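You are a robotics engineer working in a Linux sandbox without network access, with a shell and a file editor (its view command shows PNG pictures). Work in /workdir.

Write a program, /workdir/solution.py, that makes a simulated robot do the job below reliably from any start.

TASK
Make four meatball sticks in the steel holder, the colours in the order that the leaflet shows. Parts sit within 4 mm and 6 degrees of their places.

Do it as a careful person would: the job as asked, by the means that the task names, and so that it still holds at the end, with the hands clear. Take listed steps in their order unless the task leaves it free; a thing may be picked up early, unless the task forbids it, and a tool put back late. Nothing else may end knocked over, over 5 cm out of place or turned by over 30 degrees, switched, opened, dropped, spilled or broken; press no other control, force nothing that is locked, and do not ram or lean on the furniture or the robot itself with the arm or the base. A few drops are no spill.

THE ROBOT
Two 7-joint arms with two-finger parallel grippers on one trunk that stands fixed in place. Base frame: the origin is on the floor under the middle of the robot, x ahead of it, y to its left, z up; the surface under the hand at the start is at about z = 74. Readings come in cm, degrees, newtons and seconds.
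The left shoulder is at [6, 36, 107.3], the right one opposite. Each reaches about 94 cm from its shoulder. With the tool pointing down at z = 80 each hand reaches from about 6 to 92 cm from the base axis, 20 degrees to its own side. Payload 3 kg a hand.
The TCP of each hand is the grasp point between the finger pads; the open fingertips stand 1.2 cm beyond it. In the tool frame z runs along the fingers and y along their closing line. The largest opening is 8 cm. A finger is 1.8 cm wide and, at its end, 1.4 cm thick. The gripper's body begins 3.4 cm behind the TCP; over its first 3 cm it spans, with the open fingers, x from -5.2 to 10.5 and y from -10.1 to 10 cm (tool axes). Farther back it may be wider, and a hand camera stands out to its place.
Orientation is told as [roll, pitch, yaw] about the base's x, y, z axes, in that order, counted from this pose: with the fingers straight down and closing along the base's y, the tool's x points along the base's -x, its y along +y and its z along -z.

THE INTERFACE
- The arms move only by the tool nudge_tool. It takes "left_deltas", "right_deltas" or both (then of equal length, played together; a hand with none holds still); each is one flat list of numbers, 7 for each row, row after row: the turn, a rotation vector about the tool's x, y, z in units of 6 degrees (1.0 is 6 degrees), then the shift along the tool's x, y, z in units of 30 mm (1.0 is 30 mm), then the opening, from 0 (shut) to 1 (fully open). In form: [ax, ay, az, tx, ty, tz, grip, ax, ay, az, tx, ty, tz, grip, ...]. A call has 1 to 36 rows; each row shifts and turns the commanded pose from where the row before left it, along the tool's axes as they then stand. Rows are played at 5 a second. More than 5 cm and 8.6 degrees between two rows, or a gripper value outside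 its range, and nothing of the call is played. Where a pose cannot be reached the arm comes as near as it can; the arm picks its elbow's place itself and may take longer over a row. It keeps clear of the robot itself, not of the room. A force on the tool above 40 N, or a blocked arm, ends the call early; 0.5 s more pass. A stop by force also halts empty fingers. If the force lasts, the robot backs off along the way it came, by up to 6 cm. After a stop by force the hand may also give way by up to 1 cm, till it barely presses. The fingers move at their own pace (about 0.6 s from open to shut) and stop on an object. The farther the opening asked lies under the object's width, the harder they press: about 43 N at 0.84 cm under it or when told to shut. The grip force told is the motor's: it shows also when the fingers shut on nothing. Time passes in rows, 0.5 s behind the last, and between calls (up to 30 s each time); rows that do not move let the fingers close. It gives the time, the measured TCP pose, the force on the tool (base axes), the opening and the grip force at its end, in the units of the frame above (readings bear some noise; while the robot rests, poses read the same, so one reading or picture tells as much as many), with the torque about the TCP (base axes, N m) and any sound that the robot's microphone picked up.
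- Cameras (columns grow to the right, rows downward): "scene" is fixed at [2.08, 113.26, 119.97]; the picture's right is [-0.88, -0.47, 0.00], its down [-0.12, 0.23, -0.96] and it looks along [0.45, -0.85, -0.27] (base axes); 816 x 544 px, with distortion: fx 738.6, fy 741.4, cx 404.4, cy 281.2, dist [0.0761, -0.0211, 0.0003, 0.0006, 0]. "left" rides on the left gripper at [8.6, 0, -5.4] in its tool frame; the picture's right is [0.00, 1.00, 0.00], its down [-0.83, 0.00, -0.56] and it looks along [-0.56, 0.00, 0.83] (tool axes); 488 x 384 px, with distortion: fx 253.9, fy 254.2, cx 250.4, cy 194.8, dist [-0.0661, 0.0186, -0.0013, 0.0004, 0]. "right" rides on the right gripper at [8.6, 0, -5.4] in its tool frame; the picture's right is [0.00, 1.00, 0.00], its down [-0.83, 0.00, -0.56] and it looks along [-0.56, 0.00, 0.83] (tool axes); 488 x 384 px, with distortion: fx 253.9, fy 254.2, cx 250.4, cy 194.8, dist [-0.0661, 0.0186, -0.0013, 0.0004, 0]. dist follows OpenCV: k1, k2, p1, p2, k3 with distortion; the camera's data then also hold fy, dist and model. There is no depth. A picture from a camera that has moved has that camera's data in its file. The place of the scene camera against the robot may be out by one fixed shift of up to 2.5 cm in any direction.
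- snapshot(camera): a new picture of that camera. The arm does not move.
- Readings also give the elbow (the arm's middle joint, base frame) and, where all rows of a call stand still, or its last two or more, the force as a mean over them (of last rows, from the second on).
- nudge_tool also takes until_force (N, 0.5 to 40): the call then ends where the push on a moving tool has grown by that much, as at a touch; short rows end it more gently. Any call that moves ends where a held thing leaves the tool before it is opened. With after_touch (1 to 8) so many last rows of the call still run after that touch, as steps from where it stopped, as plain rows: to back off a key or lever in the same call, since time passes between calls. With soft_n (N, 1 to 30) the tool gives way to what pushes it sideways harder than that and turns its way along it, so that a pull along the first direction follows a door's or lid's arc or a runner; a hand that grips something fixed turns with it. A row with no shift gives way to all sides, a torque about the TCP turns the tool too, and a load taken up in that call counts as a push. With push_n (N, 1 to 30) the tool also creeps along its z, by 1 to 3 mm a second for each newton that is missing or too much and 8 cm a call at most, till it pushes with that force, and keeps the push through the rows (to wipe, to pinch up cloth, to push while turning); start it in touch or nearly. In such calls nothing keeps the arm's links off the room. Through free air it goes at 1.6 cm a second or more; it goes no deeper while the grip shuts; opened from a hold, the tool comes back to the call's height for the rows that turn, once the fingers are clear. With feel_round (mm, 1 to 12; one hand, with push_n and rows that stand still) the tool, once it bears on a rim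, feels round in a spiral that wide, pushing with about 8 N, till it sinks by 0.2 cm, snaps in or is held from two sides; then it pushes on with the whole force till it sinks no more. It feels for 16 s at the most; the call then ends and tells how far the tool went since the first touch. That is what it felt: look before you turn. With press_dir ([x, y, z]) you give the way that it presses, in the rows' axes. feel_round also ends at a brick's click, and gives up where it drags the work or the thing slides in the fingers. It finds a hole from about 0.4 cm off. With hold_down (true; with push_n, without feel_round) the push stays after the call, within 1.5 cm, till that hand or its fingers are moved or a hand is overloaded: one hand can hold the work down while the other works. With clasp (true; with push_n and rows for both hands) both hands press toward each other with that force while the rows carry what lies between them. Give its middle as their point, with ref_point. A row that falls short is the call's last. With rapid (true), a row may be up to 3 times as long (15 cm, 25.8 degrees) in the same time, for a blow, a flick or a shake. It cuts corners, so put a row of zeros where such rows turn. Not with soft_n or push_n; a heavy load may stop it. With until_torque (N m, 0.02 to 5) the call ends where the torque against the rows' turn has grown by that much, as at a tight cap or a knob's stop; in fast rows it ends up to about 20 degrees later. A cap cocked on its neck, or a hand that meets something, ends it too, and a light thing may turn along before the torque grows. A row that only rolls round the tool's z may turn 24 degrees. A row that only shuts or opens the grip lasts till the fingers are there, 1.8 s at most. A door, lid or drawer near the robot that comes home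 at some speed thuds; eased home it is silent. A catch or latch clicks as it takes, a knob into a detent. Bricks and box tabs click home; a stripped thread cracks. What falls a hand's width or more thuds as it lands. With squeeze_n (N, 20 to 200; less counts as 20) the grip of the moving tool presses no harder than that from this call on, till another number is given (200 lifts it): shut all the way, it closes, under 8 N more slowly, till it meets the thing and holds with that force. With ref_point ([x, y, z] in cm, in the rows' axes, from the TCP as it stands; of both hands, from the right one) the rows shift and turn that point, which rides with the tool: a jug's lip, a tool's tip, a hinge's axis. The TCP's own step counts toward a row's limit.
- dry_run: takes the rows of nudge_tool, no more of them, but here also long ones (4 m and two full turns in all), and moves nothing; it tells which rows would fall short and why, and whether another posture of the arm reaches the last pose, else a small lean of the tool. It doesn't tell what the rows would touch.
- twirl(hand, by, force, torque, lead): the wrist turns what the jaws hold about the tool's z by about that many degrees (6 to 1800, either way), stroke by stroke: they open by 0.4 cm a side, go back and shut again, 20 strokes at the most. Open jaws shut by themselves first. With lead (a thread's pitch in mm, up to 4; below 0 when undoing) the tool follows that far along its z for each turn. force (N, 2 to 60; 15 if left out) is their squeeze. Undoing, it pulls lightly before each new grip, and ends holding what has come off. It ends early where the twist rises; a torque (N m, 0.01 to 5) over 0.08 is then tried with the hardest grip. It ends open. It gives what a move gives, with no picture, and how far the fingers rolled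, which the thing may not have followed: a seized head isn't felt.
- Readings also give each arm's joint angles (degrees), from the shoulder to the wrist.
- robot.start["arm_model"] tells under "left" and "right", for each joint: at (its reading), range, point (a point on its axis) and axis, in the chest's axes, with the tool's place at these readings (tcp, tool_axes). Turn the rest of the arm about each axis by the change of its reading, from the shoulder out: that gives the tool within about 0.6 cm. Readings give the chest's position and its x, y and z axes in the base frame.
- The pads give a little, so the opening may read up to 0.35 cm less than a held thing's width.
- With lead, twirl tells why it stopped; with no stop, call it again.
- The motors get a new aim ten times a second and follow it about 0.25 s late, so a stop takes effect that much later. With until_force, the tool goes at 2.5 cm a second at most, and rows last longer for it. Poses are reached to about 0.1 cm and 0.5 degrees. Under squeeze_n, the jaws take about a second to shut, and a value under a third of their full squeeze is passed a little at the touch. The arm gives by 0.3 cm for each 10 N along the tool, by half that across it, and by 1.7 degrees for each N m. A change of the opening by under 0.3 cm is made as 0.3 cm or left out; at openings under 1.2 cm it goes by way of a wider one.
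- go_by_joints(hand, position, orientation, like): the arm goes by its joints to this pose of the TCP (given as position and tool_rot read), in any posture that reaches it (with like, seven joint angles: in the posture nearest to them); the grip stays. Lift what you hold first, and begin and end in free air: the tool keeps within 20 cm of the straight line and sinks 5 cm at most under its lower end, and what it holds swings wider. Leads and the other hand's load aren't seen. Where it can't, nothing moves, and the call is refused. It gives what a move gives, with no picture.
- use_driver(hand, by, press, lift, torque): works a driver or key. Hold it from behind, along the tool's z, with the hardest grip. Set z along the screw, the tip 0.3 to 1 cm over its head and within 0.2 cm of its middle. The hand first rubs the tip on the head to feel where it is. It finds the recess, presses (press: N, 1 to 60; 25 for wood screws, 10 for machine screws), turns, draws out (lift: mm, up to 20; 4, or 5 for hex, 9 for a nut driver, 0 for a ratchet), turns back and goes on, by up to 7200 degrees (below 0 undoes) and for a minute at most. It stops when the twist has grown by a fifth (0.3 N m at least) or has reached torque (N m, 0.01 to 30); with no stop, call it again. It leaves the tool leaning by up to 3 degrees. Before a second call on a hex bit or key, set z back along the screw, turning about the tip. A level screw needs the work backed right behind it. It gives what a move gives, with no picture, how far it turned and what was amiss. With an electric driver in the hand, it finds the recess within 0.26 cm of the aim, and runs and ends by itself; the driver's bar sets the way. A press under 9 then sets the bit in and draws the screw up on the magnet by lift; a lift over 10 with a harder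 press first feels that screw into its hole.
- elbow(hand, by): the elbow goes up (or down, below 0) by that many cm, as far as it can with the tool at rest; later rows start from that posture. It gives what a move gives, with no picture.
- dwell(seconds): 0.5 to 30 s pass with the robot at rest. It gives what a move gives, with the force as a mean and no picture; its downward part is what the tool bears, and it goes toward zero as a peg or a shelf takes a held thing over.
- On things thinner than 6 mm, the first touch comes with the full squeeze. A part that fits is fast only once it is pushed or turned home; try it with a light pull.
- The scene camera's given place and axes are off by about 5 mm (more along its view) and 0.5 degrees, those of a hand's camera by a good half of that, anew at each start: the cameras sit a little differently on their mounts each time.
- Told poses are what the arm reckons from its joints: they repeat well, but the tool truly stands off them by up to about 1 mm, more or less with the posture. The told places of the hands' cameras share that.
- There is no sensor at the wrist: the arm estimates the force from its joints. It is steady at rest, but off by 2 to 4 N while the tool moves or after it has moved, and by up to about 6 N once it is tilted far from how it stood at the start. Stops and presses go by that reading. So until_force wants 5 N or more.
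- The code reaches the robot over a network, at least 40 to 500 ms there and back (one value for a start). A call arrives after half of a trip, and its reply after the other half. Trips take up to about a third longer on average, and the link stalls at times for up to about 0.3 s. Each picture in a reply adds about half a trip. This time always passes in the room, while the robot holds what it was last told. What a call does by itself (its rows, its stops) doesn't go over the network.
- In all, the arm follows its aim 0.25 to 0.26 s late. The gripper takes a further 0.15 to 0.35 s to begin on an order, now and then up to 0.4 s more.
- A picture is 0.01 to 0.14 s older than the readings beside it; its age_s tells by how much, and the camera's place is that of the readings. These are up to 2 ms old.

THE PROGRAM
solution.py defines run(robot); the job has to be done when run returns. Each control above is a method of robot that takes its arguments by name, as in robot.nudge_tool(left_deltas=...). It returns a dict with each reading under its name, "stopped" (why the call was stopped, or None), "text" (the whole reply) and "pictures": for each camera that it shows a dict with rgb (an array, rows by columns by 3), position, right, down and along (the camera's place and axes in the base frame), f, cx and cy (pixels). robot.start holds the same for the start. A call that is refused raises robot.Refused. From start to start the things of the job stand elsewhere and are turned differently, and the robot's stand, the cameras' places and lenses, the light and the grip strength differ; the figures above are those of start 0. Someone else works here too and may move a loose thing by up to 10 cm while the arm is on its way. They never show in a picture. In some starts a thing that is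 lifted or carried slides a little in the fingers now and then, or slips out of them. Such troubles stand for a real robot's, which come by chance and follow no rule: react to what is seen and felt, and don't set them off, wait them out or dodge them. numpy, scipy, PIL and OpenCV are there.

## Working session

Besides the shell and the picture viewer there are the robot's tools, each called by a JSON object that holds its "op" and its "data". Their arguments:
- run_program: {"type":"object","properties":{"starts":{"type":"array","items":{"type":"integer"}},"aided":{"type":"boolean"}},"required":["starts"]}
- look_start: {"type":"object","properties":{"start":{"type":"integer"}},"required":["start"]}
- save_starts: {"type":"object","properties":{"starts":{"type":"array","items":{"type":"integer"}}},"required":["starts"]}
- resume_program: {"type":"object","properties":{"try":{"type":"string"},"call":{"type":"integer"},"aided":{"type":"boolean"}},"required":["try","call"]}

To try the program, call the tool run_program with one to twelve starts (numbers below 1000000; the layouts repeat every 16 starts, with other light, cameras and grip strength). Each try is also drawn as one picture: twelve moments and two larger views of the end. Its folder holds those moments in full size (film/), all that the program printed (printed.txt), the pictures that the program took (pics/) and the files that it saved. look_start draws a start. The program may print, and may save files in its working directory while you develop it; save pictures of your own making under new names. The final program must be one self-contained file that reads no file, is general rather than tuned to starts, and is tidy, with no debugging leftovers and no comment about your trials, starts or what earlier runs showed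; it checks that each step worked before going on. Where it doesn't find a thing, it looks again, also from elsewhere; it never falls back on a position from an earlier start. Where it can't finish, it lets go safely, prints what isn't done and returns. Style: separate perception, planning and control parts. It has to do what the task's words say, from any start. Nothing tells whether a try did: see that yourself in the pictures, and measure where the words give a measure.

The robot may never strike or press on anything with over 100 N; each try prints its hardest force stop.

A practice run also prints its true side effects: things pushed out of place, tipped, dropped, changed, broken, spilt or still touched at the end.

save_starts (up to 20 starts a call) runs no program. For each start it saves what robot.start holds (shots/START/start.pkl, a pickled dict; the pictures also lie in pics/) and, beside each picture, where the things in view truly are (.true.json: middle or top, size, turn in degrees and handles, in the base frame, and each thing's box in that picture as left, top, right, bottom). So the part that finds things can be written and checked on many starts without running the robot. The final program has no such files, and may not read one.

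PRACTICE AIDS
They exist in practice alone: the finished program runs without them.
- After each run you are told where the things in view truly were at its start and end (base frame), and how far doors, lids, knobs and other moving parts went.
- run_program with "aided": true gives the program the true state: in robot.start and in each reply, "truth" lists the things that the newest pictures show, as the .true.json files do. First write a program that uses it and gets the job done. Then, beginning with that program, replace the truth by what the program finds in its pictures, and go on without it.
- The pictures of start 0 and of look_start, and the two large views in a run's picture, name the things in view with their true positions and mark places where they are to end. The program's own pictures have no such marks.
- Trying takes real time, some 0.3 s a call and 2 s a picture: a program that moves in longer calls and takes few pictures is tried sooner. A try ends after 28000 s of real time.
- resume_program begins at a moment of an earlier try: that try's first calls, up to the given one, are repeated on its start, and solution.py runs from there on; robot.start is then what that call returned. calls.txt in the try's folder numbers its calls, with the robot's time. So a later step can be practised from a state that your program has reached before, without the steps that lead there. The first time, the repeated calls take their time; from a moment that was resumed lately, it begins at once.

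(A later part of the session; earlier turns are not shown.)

```bash
cd /workdir && sed -n 1,400p src/k_job.py
```

```text
# ======================================================================================
# The job
# ======================================================================================

OTHER_PLACES = np.array([[0, 0, 0], [-4, 5, 1], [-2, -5, 3], [-7, 0, -1], [1, 9, 0]], float)
MIDDLE_OF_REACH = (65.0, 0.0)
SIGN = {"left": 1, "right": -1}
ROUNDS, TRIES = 3, 8


class Unfinished(Exception):
    """The job cannot be taken further."""


class Job:
    def __init__(self, robot):
        self.robot = robot
        self.arms = {side: Arm(robot, side) for side in SHOULDER}
        self.arm = None             # the one at work; the other is parked
        self.scene = self.order = None
        self.holders = {}           # the holder as each hand's camera places it
        self.searches = 0
        self.given_up = {}          # for each kind of part, how many the last search did not find

    # ---- getting about ---------------------------------------------------------------

    def use(self, side):
        if self.arm is not self.arms[side]:
            self.park()
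            self.arm = self.arms[side]
        return self.arm

    def park(self):
        if self.arm is not None:
            self.travel(PARK[self.arm.side])
            self.arm = None

    def ways_to(self, goal, opening=None, **options):
        """The few best ways for the working hand to a pose."""
        arm = self.arm
        if self.scene is None:
            return iter([[goal]])
        boxes = hand_boxes(max(arm.width, opening or 0), arm.held)
        return itertools.islice(routes(self.scene, arm.side, arm.pose, goal, boxes, **options), 4)

    def travel(self, goal, opening=None):
        """Take the working hand to a pose by a way that is clear and in reach; if need be, in a new posture."""
        arm = self.arm
        way = next(filter(arm.can_go, self.ways_to(goal, opening)), None)
        if way is None:
            for way_out in self.ways_to(np.r_[PARK[arm.side][:3] + 6 * UP, arm.pose[3:]], slack=0.7):
                arm.unwind(*way_out)
                way = next(filter(arm.can_go, self.ways_to(goal, opening)), None)
                break
        if way is None:
            if self.scene:
                self.scene.mishaps.append(shifted(goal, -HOVER * UP))
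            raise Setback(f"the {arm.side} hand has no way to {goal[:3].round()}")
        arm.move(*way, opening=opening)

    def look_from(self, side, origin, offset, pitch, shift):
        """A picture from a place given for the left hand, or from its mirror image for the right."""
        self.use(side)
        pose = make_pose(origin + (offset + shift) * [1, SIGN[side], 1], 0, pitch)
        self.travel(within_reach(side, pose), MAX_OPENING)
        return self.arm.look()

    def sides(self):
        return sorted(self.arms, key=lambda side: self.arms[side] is not self.arm)

    # ---- finding things --------------------------------------------------------------

    def seek(self, what, find):
        """Look for something, from another place each time, until it is found."""
        for shift in OTHER_PLACES:
            try:
                found = find(shift)
            except Setback as setback:
                print(setback)
                continue
            if found is not None:
                return found
        raise Unfinished(f"{what} was not found")

    def overview(self, side, middle, shift):
        spots = [([-15.5, 24, 30], 25), ([1.5, 27, 26], 10), ([5, 34, 22], -10), ([-11.5, 4, 28], 20)]
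        return [self.look_from(side, middle, np.array(offset), pitch, shift) for offset, pitch in spots]

    def holder_views(self, side, holder, shift):
        return [self.look_from(side, holder.origin, np.array([3, y, 22]), 5, shift) for y in (7, -2)]

    def get_bearings(self):
        """Calibrate the cameras, find the tray, the holder and the parts, and read the leaflet."""
        pictures = self.robot.start["pictures"]
        rough = find_tray([View(pictures["scene"])] + [View(pictures[side], arm.width)
                                                       for side, arm in self.arms.items()], TABLE_Z)
        middle = np.r_[rough.origin[:2] if rough else MIDDLE_OF_REACH, TABLE_Z]
        for arm in self.arms.values():
            arm.move(PARK[arm.side])
        views, close_views = [], []

        def tray_and_holder(shift):
            for side in self.sides():
                fresh = self.overview(side, middle, shift)
                error, miss = calibrate_mount(fresh)
                if miss > 0.04:
                    return None
                self.arm.mount_error = error
                for view in fresh:
                    view.remount(error)
                views.extend(fresh)
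            tray = find_tray(views, TABLE_Z)
            holder = tray and find_holder(views, tray, TABLE_Z)
            return holder and (tray, holder)

        def sockets(side, shift):
            close_views.extend(self.holder_views(side, holder, shift))
            return fit_holder(close_views[-2:], holder)

        tray, holder = self.seek("the holder", tray_and_holder)
        self.holders = {side: self.seek("the sockets", partial(sockets, side)) for side in self.sides()}
        holder = Frame(np.mean([h.origin for h in self.holders.values()], axis=0),
                       np.mean([h.yaw for h in self.holders.values()]), PLATE_HALF)
        self.order, leaflet = self.seek("the leaflet's drawing", partial(self.read, tray, holder, []))
        self.scene = Scene(tray, holder, leaflet)
        self.scene.note_sticks(standing_sticks(close_views, tray, self.scene.table_z))
        self.scene.stands = [stick.foot for stick in self.scene.sticks]
        for view in views + close_views:
            self.scene.note_balls(view)

    def read(self, tray, holder, readings, shift):
        """The order of colours and the leaflet's place, once two readings agree; else None."""
        foot = np.array([tray.origin[0] + tray.half[1] + 4.5, holder.origin[1], holder.origin[2]])
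        for side in self.sides():
            view = self.look_from(side, foot, np.array([-8.5, 7, 24]), -25, shift * [1, 0.7, 1])
            if reading := read_leaflet(view, foot):
                order, sighting = reading[0], (view.origin, reading[1])
                for earlier_order, earlier_sighting in readings:
                    if earlier_order == order:
                        return order, locate_leaflet([earlier_sighting, sighting], holder.origin[2])
                readings.append((order, sighting))
        return None

    def search(self, enough=lambda: True):
        """Look the table over anew, from other places than last time, until enough is known."""
        scene, views = self.scene, []
        self.searches += 1
        shift = OTHER_PLACES[self.searches % len(OTHER_PLACES)]
        for side in self.sides():
            wide = self.overview(side, np.r_[scene.tray.origin[:2], scene.table_z], shift)
            rough = find_holder(wide, scene.tray, scene.table_z) or scene.holder
            close = self.holder_views(side, rough, shift)
            holder = fit_plate(close, rough)
            if holder and np.abs(holder.corners - self.holders[side].corners).max() > 0.4:
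                print("the holder has been moved")
                self.holders = dict.fromkeys(self.holders, holder)
                scene.move_holder(holder)
            views += wide + close
            for view in wide + close:
                scene.note_balls(view)
            if scene.sticks_missing:
                scene.note_sticks(standing_sticks(close, scene.tray, scene.table_z))
                scene.note_sticks(fallen_sticks(views, scene.table_z))
            if holder and enough():
                return

    # ---- sticks ----------------------------------------------------------------------

    def measure_stick(self, stick, point, pose, **options):
        """A standing stick, fitted to two pictures taken beside a point of it; None if it isn't there."""
        views = []
        for look in sorted(stereo_poses(point, pose), key=lambda p: np.linalg.norm(p[:3] - self.arm.pose[:3])):
            if views:
                self.arm.move(look)
            else:
                self.travel(look, None if self.arm.held else STICK_OPENING)
            views.append(self.arm.look())
        fitted, shown = fit_stick(views, stick, **options)
        there = shown.min() > 0.4 and np.linalg.norm([fitted.foot - stick.foot, fitted.tip - stick.tip]) < 2.2
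        return (fitted if there else None), views[-1]

    def measure_seated(self, index, pose):
        """The same for the stick in a socket, by its bare part."""
        upright = stick_in_socket(self.holders[self.arm.side], index)
        bare = layer_height(len(self.scene.stacks[index])) - BALL_HALF - BORE_BOTTOM + 0.8
        return self.measure_stick(upright, upright.tip, pose, span=(bare, 13.2), foot_doubt=0.15)

    def seat_stick(self, index):
        """Put a stick into a socket, or else do what has to come first: find one, or lay one ready."""
        scene = self.scene
        if scene.sticks_missing > self.given_up[STICK] or not scene.sticks:
            self.search(lambda: not scene.sticks_missing)
            self.given_up[STICK] = scene.sticks_missing
        plans = [self.examine_fallen(stick, index) for stick in list(scene.sticks) if stick.fallen]
        plan = cheapest([*plans, plan_standing_stick(scene, index, self.arm and self.arm.side)])
        if plan is None:
            raise Setback("no stick is known that a hand can take")
        if plan.part.fallen:
            self.take_fallen(plan)
        else:
            self.take_standing(plan)
        if plan.place is None:
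            self.lay_stick_down()
            return
        try:
            self.insert_stick(index, plan.place[5])
        except Setback as setback:
            print(setback)
            self.let_go()
        if not self.check_seat(index):
            self.review(index)

    def take_standing(self, plan):
        arm = self.use(plan.side)
        stick, _ = self.measure_stick(plan.part, plan.part.at(STICK_GRIP), plan.pick)
        if stick is None:
            self.scene.sticks.remove(plan.part)
            raise Setback("a stick is not where it was")
        pick = pose_holding(stick.at(STICK_GRIP), np.zeros(3), plan.pick[5], plan.pick[4])
        arm.settle(shifted(pick, 3.2 * UP))
        self.grasp(pick, 2 * STICK_RADIUS)
        arm.held = in_hand(arm.pose, stick)
        arm.move(shifted(arm.pose, 2.5 * stick.axis), shifted(arm.pose, 2.5 * stick.axis + 3.3 * UP))
        self.scene.sticks.remove(plan.part)

    def examine_fallen(self, stick, index):
        """Look closely at a fallen stick; gives the plan for taking it, if there is one."""
        scene, views = self.scene, []
        looks = plan_fallen_looks(scene, stick)
        if looks is None:
            return plan_fallen_stick(scene, stick, None)
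        for pose in looks[1]:
            self.use(looks[0])
            self.travel(pose, MAX_OPENING)
            views.append(self.arm.look())
            scene.note_balls(views[-1])
        measured, point_known = measure_fallen(views, stick)
        if measured is None:
            scene.sticks.remove(stick)
            raise Setback("a fallen stick is not where it was")
        stick.foot, stick.tip = measured.foot, measured.tip
        return plan_fallen_stick(scene, stick, index if point_known else None)

    def take_fallen(self, plan):
        arm = self.use(plan.side)
        self.travel(shifted(plan.pick, HOVER * UP), pinch_opening(plan.part, plan.pick[5]))
        arm.settle(shifted(plan.pick, 1.5 * UP))
        self.grasp(shifted(plan.pick, -1.0 * UP), 2 * STICK_RADIUS, ground=1.0)
        self.scene.sticks.remove(plan.part)
        arm.held = in_hand(arm.pose, plan.part)
        arm.move(shifted(arm.pose, HOVER * UP))

    def grasp(self, pick, width, ground=0.0):
        """Come down to a pose, or to a touch within so much of it, and shut the fingers on a part of this width."""
        arm, above, opening = self.arm, self.arm.pose, self.arm.order
        if arm.feel_way(pick, force=7.0, step=0.3 if ground else 0.45) or arm.pose[2] < pick[2] + ground:
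            arm.shut()
            if max(width - 0.65, 0.15) < arm.width < width + 0.15:
                return
            arm.open(opening)
        self.scene.mishaps.append(pick)
        arm.move(shifted(above, 2 * UP))
        raise Setback("the fingers did not get hold of a part")

    def lay_stick_down(self):
        arm, held = self.arm, self.arm.held
        pose = plan_lay_down(self.scene, arm.side, held)
        if pose is None:
            raise Setback("there is no free place for a stick")
        self.travel(shifted(pose, HOVER * UP))
        arm.move(shifted(pose, 1.0 * UP))
        if not arm.feel_way(pose, force=5.0, step=0.3):
            arm.move(shifted(arm.pose, 0.25 * UP))
        ends = [np.r_[arm.from_tool(end)[:2], self.scene.table_z + STICK_RADIUS] for end in (held.foot, held.tip)]
        if abs(axes_of(arm.pose)[2] @ held.axis) < 0.3:
            self.scene.sticks.append(Stick(*ends))
        arm.open(STICK_OPENING)
        arm.move(shifted(arm.pose, HOVER * UP))

    def insert_stick(self, index, yaw):
        """Put the held stick into a socket, down to the bottom, and let go of it."""
        arm = self.arm
        mouth = socket_place(self.holders[arm.side], index, SOCKET_TOP)

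        def with_foot_at(point):
            return pose_holding(point, arm.held.foot, yaw, upright_pitch(arm.held))

        self.travel(with_foot_at(mouth + 1.0 * UP))
        for aside in (0, 0, 0.35, -0.35, 0.7, -0.7):
            for _ in range(3):
                before, arm.held = arm.held, held_stick(arm.look(), arm.held)
                arm.settle(with_foot_at(mouth + 0.8 * UP + aside * heading(yaw)))
                if np.linalg.norm(arm.held.foot - before.foot) < 0.25:
                    break
            arm.feel_way(shifted(arm.pose, -4.6 * UP), force=6.0, step=0.3)
            height = arm.from_tool(arm.held.foot)[2] - mouth[2]
            if height < -2.0:
                arm.open(STICK_OPENING)
                arm.move(shifted(arm.pose, -5 * axes_of(arm.pose)[:, 2]))
                return
            if height > -0.1:
                arm.held = Stick(arm.held.at(-height), arm.held.at(STICK_LENGTH - height))
            arm.move(with_foot_at(mouth + 1.0 * UP))
        raise Setback("a stick did not go into its socket")

    def check_seat(self, index):
        """Whether a stick stands in a socket. One that stands too high counts as a loose one."""
        scene, side = self.scene, self.arm.side
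        scene.seated[index] = stick_in_socket(self.holders[side], index)
        for _, pose in socket_poses(scene, side, index, (0, -10, -20))[:5:4]:
            stick, view = self.measure_seated(index, pose)
            if stick is not None:
                break
        else:
            del scene.seated[index]
            return False
        raised = rise_of(view, stick)
        if raised > 0.6:
            del scene.seated[index]
            scene.sticks.append(Stick(stick.at(raised), stick.at(raised + STICK_LENGTH)))
            raise Setback("a stick is not home in its socket")
        scene.seated[index] = stick
        return True

    # ---- balls -----------------------------------------------------------------------

    def missing(self, colour):
        """How many more balls of a colour are needed than are known."""
        needed = sum(wanted[len(stack):].count(colour) for wanted, stack in zip(self.order, self.scene.stacks))
        return needed - sum(ball.colour == colour and ball.trust > 1.2 for ball in self.scene.balls)

    def add_ball(self, index):
        """Thread the next ball on a stick, or else do what has to come first: find, turn or pass one."""
        scene = self.scene
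        layer = len(scene.stacks[index])
        colour = self.order[index][layer]
        plan = plan_ball(scene, self.order, index, self.arm and self.arm.side)
        if plan is None or self.missing(colour) > self.given_up[colour]:
            self.search(lambda: self.missing(colour) <= 0)
            self.given_up[colour] = max(self.missing(colour), 0)
            return
        self.examine(plan)
        if plan.part.colour != colour:
            return
        if isinstance(plan, Push):
            self.push_free(plan.part)
            return
        if plan.part.axis is None or tilt_of(plan.part.axis) > UPRIGHT:
            self.stand_up(plan)
            return
        self.take_ball(plan, UP)
        if plan.place is None:
            self.set_ball_down()
            return
        try:
            self.thread_ball(index, plan.place)
        except Setback as setback:
            print(setback)
            self.let_go()
        if self.stack_reaches(index, layer):
            scene.stacks[index].append(colour)
        else:
            self.review(index)

    def examine(self, plan):
        """Look at a ball from over its planned grip, for its place, its colour and its hole."""
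        arm, ball = self.use(plan.side), plan.part
        self.travel(shifted(plan.pick, HOVER * UP), BALL_OPENING)
        view = arm.look()
        if ball not in self.scene.note_balls(view):
            self.scene.mishaps.append(plan.pick)
            raise Setback(f"a {ball.colour} is not where it was")
        axis = hole_axis(view, ball.centre)
        ball.axis = ball.axis if axis is None else axis

    def push_free(self, ball):
        """Push the ball just examined out of a place where the fingers cannot take it."""
        push = plan_push(self.scene, ball)
        if push is None:
            return
        arm, above = self.use(push.side), shifted(push.pick, HOVER * UP)
        self.travel(above, 0.0)
        arm.settle(above)
        if arm.feel_way(push.pick):
            arm.feel_way(push.place, step=0.3)
            ball.centre, ball.axis, ball.distance = push.goal, None, np.inf
            arm.move(push.pick)
        self.scene.mishaps.append(push.pick)
        arm.move(above)

    def take_ball(self, plan, axis):
        """Lift the ball just examined, whose hole is taken to run along this axis."""
        arm, scene, ball = self.arm, self.scene, plan.part
        pitch, yaw = plan.pick[4:]
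        picks = ranked_poses(scene, arm.side, ball.centre, BALL_GRIP, [yaw], [pitch], BALL_OPENING, [ball])
        if not picks:
            raise Setback(f"there is no room to take a {ball.colour} as planned")
        _, pick = picks[0]
```

```bash
cd /workdir && sed -n 400,600p src/k_job.py; cat dev/tail.py dev/dropd.py dev/dropb.py dev/env.py dev/show.py dev/ed.py
```

```text
        _, pick = picks[0]
        arm.settle(shifted(pick, HOVER * UP))
        ball.axis = None
        self.grasp(pick, 2 * BALL_RADIUS)
        scene.balls.remove(ball)
        arm.held = Ball(arm.to_tool(ball.centre) * [1, 0, 1], ball.colour, axis=axis @ axes_of(arm.pose))
        arm.move(shifted(arm.pose, HOVER * UP))

    def stand_up(self, plan):
        """Find a ball's hole by looking round it; if the ball lies, turn it and set it down."""
        scene, ball, eyes = self.scene, plan.part, [eye_of(self.arm.pose)]
        while ball.axis is None and len(eyes) < 5 and (look := plan_hole_look(scene, ball, eyes)):
            self.examine(look)
            eyes.append(eye_of(self.arm.pose))
        if ball.axis is not None:
            if tilt_of(ball.axis) < UPRIGHT:
                return
            plan = plan_turn(scene, ball) or plan
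        self.examine(plan)
        self.take_ball(plan, UP if ball.axis is None else ball.axis)
        self.set_ball_down()

    def set_ball_down(self):
        arm, ball = self.arm, self.arm.held
        pose = plan_set_down(self.scene, arm.side, ball)
        if pose is None:
            raise Setback("there is no free place for a ball")
        self.travel(shifted(pose, HOVER * UP))
        arm.settle(shifted(pose, 1.5 * UP))
        arm.feel_way(shifted(pose, -0.05 * UP), force=5.0, step=0.3)
        self.scene.balls.append(Ball(np.r_[arm.from_tool(ball.centre)[:2], self.scene.table_z + BALL_HALF], ball.colour))
        arm.open(BALL_OPENING)
        arm.move(shifted(arm.pose, HOVER * UP))

    def thread_ball(self, index, place):
        """Pass the held ball over a stick's tip and let it slide down.

        Once the tip is inside, the ball is let go even if it binds: lifting it would draw the stick.
        """
        arm, scene = self.arm, self.scene
        middle = socket_place(self.holders[arm.side], index, 0)[:2]
        for turn in (0, 0, 15, -15):
            pitch, yaw = place[4], place[5] + turn
            stick, view = self.measure_seated(index, make_pose(place[:3], yaw, pitch))
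            if stick is None:
                continue
            scene.seated[index] = stick
            ball = arm.held = held_ball(view, arm.held)
            if tilt_left(ball.axis, pitch) > UPRIGHT:
                raise Setback(f"a {ball.colour} has turned in the fingers")
            mouth = ball.centre + BALL_HALF * ball.axis * np.sign(ball.axis[2])
            over = pose_holding(stick.tip + 0.6 * UP, mouth, yaw, pitch)
            entered = pose_holding(stick.tip - 0.1 * UP, ball.centre, yaw, pitch)
            centred = pose_holding(np.r_[middle, stick.tip[2] - 0.6], ball.centre, yaw, pitch)
            arm.settle(shifted(over, 0.8 * UP))
            arm.feel_way(shifted(over, -1.2 * UP), entered, centred, lowest_pose(scene, centred))
            if arm.pose[2] < entered[2] + 0.2:
                arm.open(4.0)
                arm.move(shifted(arm.pose, 6.5 * UP))
                return
            arm.move(shifted(arm.pose, (over[2] + 1.0 - arm.pose[2]) * UP))
        raise Setback(f"a {arm.held.colour} did not go onto its stick")

    def stack_reaches(self, index, layer):
        """Whether a stick bears a ball in this layer, as seen from one place or another."""
        place = socket_place(self.holders[self.arm.side], index, layer_height(layer))
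        for shift in OTHER_PLACES[:3]:
            self.travel(make_pose(np.r_[place[:2] + [-7, 0], self.scene.table_z + 20] + shift, 0, -10))
            if ball_shown_at(self.arm.look(), place):
                return True
        return False

    # ---- the whole -------------------------------------------------------------------

    def attempt(self, step, index):
        try:
            step(index)
        except Setback as setback:
            print(setback)
            self.let_go()

    def persist(self, step, index, wanted):
        """Repeat a step as long as it is wanted, within reason."""
        for _ in range(TRIES):
            if wanted():
                self.attempt(step, index)

    def let_go(self):
        """Put down whatever the working hand holds: on a free place, or else right where it is."""
        arm = self.arm
        for last_try in (False, False, False, True):
            try:
                if arm is None or not arm.held:
                    return
                if last_try:
                    above = arm.pose
                    arm.feel_way(np.r_[above[:2], self.scene.table_z + 2.0, above[3:]], force=5.0)
                    arm.move(shifted(arm.pose, 0.25 * UP))
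                    arm.open(BALL_OPENING)
                    arm.move(above)
                elif isinstance(arm.held, Ball):
                    self.set_ball_down()
                else:
                    self.lay_stick_down()
            except Setback as setback:
                print(setback)

    def build(self):
        """Seat the sticks, then fill them layer by layer; what is lacking at the end is tried anew."""
        scene = self.scene
        for _ in range(ROUNDS):
            self.given_up = dict.fromkeys((PRAWN, FISH, BLACK, STICK), 0)
            for index in range(STICKS):
                self.persist(self.seat_stick, index, lambda: index not in scene.seated)
            for layer in range(LAYERS):
                for index in self.sweep():
                    self.persist(self.add_ball, index,
                                 lambda: index in scene.seated and len(scene.stacks[index]) == layer)
            for index in self.sweep():
                self.attempt(self.inspect, index)
            if not self.shortfalls():
                return

    def sweep(self):
        """The sockets, from the side of the working hand to the other."""
        sign = SIGN[self.sides()[0]]
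        return sorted(range(STICKS), key=lambda index: -sign * socket_place(self.scene.holder, index, 0)[1])

    def inspect(self, index):
        """Look once more whether a socket's stick is full."""
        self.use(self.nearer_side(index))
        if len(self.scene.stacks[index]) < LAYERS or not self.stack_reaches(index, LAYERS - 1):
            self.review(index)

    def review(self, index):
        """Something is amiss at a socket: see where the holder stands and what the socket really holds."""
        stack = self.scene.stacks[index]
        self.search()
        self.use(self.nearer_side(index))
        while len(stack) < LAYERS and self.stack_reaches(index, len(stack)):
            stack.append(self.order[index][len(stack)])
        while stack and not self.stack_reaches(index, len(stack) - 1):
            stack.pop()
        if len(stack) < LAYERS and not self.check_seat(index):
            raise Setback(f"no stick stands in socket {index + 1}")

    def nearer_side(self, index):
        return "left" if socket_place(self.scene.holder, index, 0)[1] > 0 else "right"

    def shortfalls(self):
        """What is not done, in words; sockets count from the red end."""
        if self.scene is None:
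            return ["no stick is made"]
        lacking = [[STICK] * (index not in self.scene.seated) + wanted[len(self.scene.stacks[index]):]
                   for index, wanted in enumerate(self.order)]
        return [f"socket {index + 1} lacks: {', '.join(parts)}" for index, parts in enumerate(lacking) if parts]


def run(robot):
    job = Job(robot)
    for steps in ([job.get_bearings, job.build], [job.let_go, job.park]):
        try:
            for step in steps:
                step()
        except (Unfinished, Setback, robot.Refused) as reason:
            print(reason)
    shortfalls = job.shortfalls()
    print("Not done: " + "; ".join(shortfalls) if shortfalls else "Done: four meatball sticks stand in the holder.")


# ---- DEV ----
import builtins, pickle, time as _time, traceback
np.set_printoptions(suppress=True, precision=2, linewidth=220)
Slip = Setback
_OUT = open('out.txt', 'w'); _S = dict(t=0, n=0, truth=None, d=0, pic=0)
def _log(*a): builtins.print(*a, file=_OUT, flush=True)
def print(*a): _log('!!', *a); builtins.print(*a)
def _short(x):
    if isinstance(x, View): return 'V%d' % getattr(x, 'n', -1)
    if isinstance(x, (list, tuple)): return '(' + ', '.join(_short(i) for i in x) + ')'
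    if isinstance(x, Plan): return 'Plan(%.0f %s %s pick %s place %s)' % (x.cost, _short(x.part), x.side, x.pick, None if x.place is None else x.place[4:])
    if isinstance(x, Ball): return '%s@%s%s' % (x.colour[:5], x.centre, '' if x.axis is None else x.axis)
    if isinstance(x, Stick): return 'S%s>%s' % (x.foot, x.tip)
    if isinstance(x, (Job, Arm, Scene)): return ''
    if isinstance(x, float): return '%.2f' % x
    return str(x)
def _trace(owner, name, args=True):
    f = globals()[name] if owner is None else getattr(owner, name)
    def g(*a, **k):
        if owner is Job: _log('  ' * _S['d'] + '>', name, _short(a[1:]) if args else '', 't=%.0f' % _S['t'])
        _S['d'] += 1
        try: r = f(*a, **k)
        finally: _S['d'] -= 1
        if r is not None or owner is None: _log('  ' * _S['d'] + '=', name, _short(a) if args and owner is None else '', '->', _short(r))
        return r
    globals().__setitem__(name, g) if owner is None else setattr(owner, name, g)
for _n in 'seat_stick push_free add_ball examine stand_up set_ball_down thread_ball insert_stick stack_reaches search grasp let_go straighten inspect review take_standing take_fallen examine_fallen check_seat lay_stick_down'.split():
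    if hasattr(Job, _n): _trace(Job, _n)
for _n in 'plan_standing_stick plan_push plan_hole_look plan_ball plan_turn plan_set_down calibrate_mount fit_plate fit_holder locate_leaflet standing_sticks fallen_sticks plan_fallen_stick plan_lay_down plan_fallen_looks'.split():
    if _n in globals(): _trace(None, _n, False)
for _n in 'held_stick measure_fallen held_ball ball_shown_at hole_axis'.split(): _trace(None, _n)
_trace(Job, 'measure_stick', False); _trace(Job, 'take_ball', False)
_look = Arm.look
def _look2(s):
    v = _look(s); v.n = _S['n']; _VIEWS[v.n] = (s.side, v.opening, s.mount_error, _S['truth'])
    near = [(t['name'].split()[1], t['centre'], t['tilt']) for t in _S['truth'] or [] if np.linalg.norm((t['centre'] - v.tcp)[:2]) < 5]
    _log('  ' * _S['d'] + '  look V%d' % v.n, v.tcp, near); return v
Arm.look = _look2; _VIEWS = {}
class _Robot:
    def __init__(s, r): s.r = r; s.start = r.start; s.Refused = r.Refused
    def __getattr__(s, name):
        def call(**k):
            r = getattr(s.r, name)(**k); _S['n'] += 1; _S['t'] = r.get('time', _S['t']); _S['truth'] = r.get('truth', _S['truth'])
            heard = [l for l in r['text'].split('\n') if 'heard' in l or 'short' in l]
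            if name == 'nudge_tool':
                sd = 'left' if 'left_deltas' in k else 'right'
                _log('  ' * _S['d'] + '  #%d' % _S['n'], sd[0], len(k[sd + '_deltas']) // 7, 'F' if 'until_force' in k else '', r[sd + '_position'], r[sd + '_tool_rot'], 'w', r[sd + '_width'], r[sd + '_wrist_force'], (r['stopped'] or '')[:110], *heard)
            elif name == 'dry_run' and 'fall short' in r['text']: _log('  ' * _S['d'] + '  #%d DRY' % _S['n'], r['text'][:600].replace('\n', ' | '))
            elif heard: _log('  ' * _S['d'] + '  #%d' % _S['n'], name, *heard)
            return r
        return call
_run = run
def run(robot):
    t0 = _time.time()
    try: _run(_Robot(robot))
    except Exception: _log(traceback.format_exc()); raise
    finally:
        _log('FINAL', [(t['name'].split()[1], t['centre'], t['tilt']) for t in _S['truth'] or []])
        pickle.dump(_VIEWS, open('views.pkl', 'wb')); _log('real', _time.time() - t0, 'cpu', _time.process_time())


# ---- DEV: drop sticks on purpose just over their stands ----
_rng = np.random.default_rng(int(_time.time() * 1000) % 2 ** 31)
_ins = Job.insert_stick; _drops = [0]
def _ins2(s, index, yaw):
    if abs(s.arm.held.axis[2]) > 0.8 and _drops[0] < 4 and _S.get('fresh'):
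        _drops[0] += 1; _S['fresh'] = False
        a = s.arm; p = a.pose.copy(); p[:2] += _rng.normal(0, .7, 2)
        a.move(p); _log('DROP', p); a.open(2.6); s.robot.dwell(seconds=2); a.look()
        raise Slip('forced drop')
    return _ins(s, index, yaw)
Job.insert_stick = _ins2
_ts = Job.take_standing
def _ts2(s, plan): _S['fresh'] = True; return _ts(s, plan)
Job.take_standing = _ts2
Job.add_ball = lambda s, i: s.scene.stacks[i].append('x')
Job.inspect = lambda s, i: None
ROUNDS = 1
def print(*a): _log('!!', *a); str(a[0]).startswith(('Not', 'Done')) and builtins.print(*a)


# ---- DEV: drop balls on purpose ----
_rng = np.random.default_rng(int(_time.time() * 1000) % 2 ** 31)
_thr = Job.thread_ball; _dropped = set()
def _thr2(s, index, place):
    key = (index, len(s.scene.stacks[index]))
    if key not in _dropped:
        _dropped.add(key)
        a = s.arm; goal = stereo_poses(place[:3], place)[_rng.integers(2)]
        way = next(s.ways_to(goal)); P = np.concatenate([between(x, y, 1, 5) for x, y in zip([a.pose] + way, way)])
        k = _rng.uniform(0, 1.4); p = P[min(int(k * len(P)), len(P) - 1)].copy()
        if k > 1: p[1] = place[1] + (p[1] - place[1]) * _rng.uniform(0, 1)
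        s.travel(p); a.open(3.6); s.robot.dwell(seconds=3); v = a.look()
        _log('DROP', k, p, [(t['name'].split()[1], t['centre'], t['tilt']) for t in _S['truth'] if 'ball' in t['name'] and t['tilt'] % 180 > 5])
        raise Slip('drop')
    return _thr(s, index, place)
Job.thread_ball = _thr2
def print(*a): _log('!!', *a); str(a[0]).startswith(('Not', 'Done')) and builtins.print(*a)
import sys,time,glob; sys.path.insert(0,'/workdir/dev')
from data import *; from mont import mont
for f in sorted(glob.glob('/workdir/src/*.py')): exec(compile(open(f).read(),f,'exec'))
C=pickle.load(open('/workdir/v/calib.pkl','rb'))
def bgr(v): return v.picture['rgb'][...,::-1].copy()
def views(run,L,tags,sides=('left','right')): return [View(e['pic'],e['w'],C[run,e['side']]) for e in L if e['tag'] in tags and e['side'] in sides]
import json,os
import functools
@functools.lru_cache(None)
def _rv(run):
    run=sorted(glob.glob('/workdir/runs/%s*'%run))[0]; V=pickle.load(open(run+'/views.pkl','rb'))
    F=sorted((f for f in glob.glob(run+'/pics/*.png') if not os.path.basename(f).startswith('000_')),key=lambda f:int(os.path.basename(f).split('_')[0]))
    return {n:(f[:-4],*V[n]) for n,f in zip(sorted(V),F)}
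def RV(run,n):
    f,side,op,err,truth=_rv(run)[n]; j=json.load(open(f+'.json')); j['rgb']=cv2.imread(f+'.png')[...,::-1]
    v=View(j,op,err); v.truth=truth; return v
exec(open('/workdir/dev/env.py').read())
run=sys.argv[1]; ns=[int(a) for a in sys.argv[2:]]
mont([cv2.resize(bgr(RV(run,n)),None,fx=1.25,fy=1.25) for n in ns],'v/t.png',3,labels=[str(n) for n in ns])
def sub(p,a,b,new):
    p='/workdir/src/'+p; s=open(p).read(); i=s.index(a); j=s.index(b,i) if b else len(s); open(p,'w').write(s[:i]+new+s[j:])
def rep(p,a,b):
    p='/workdir/src/'+p; s=open(p).read(); assert s.count(a)==1,(p,a,s.count(a)); open(p,'w').write(s.replace(a,b))
def app(p,t): open('/workdir/src/'+p,'a').write(t)
```

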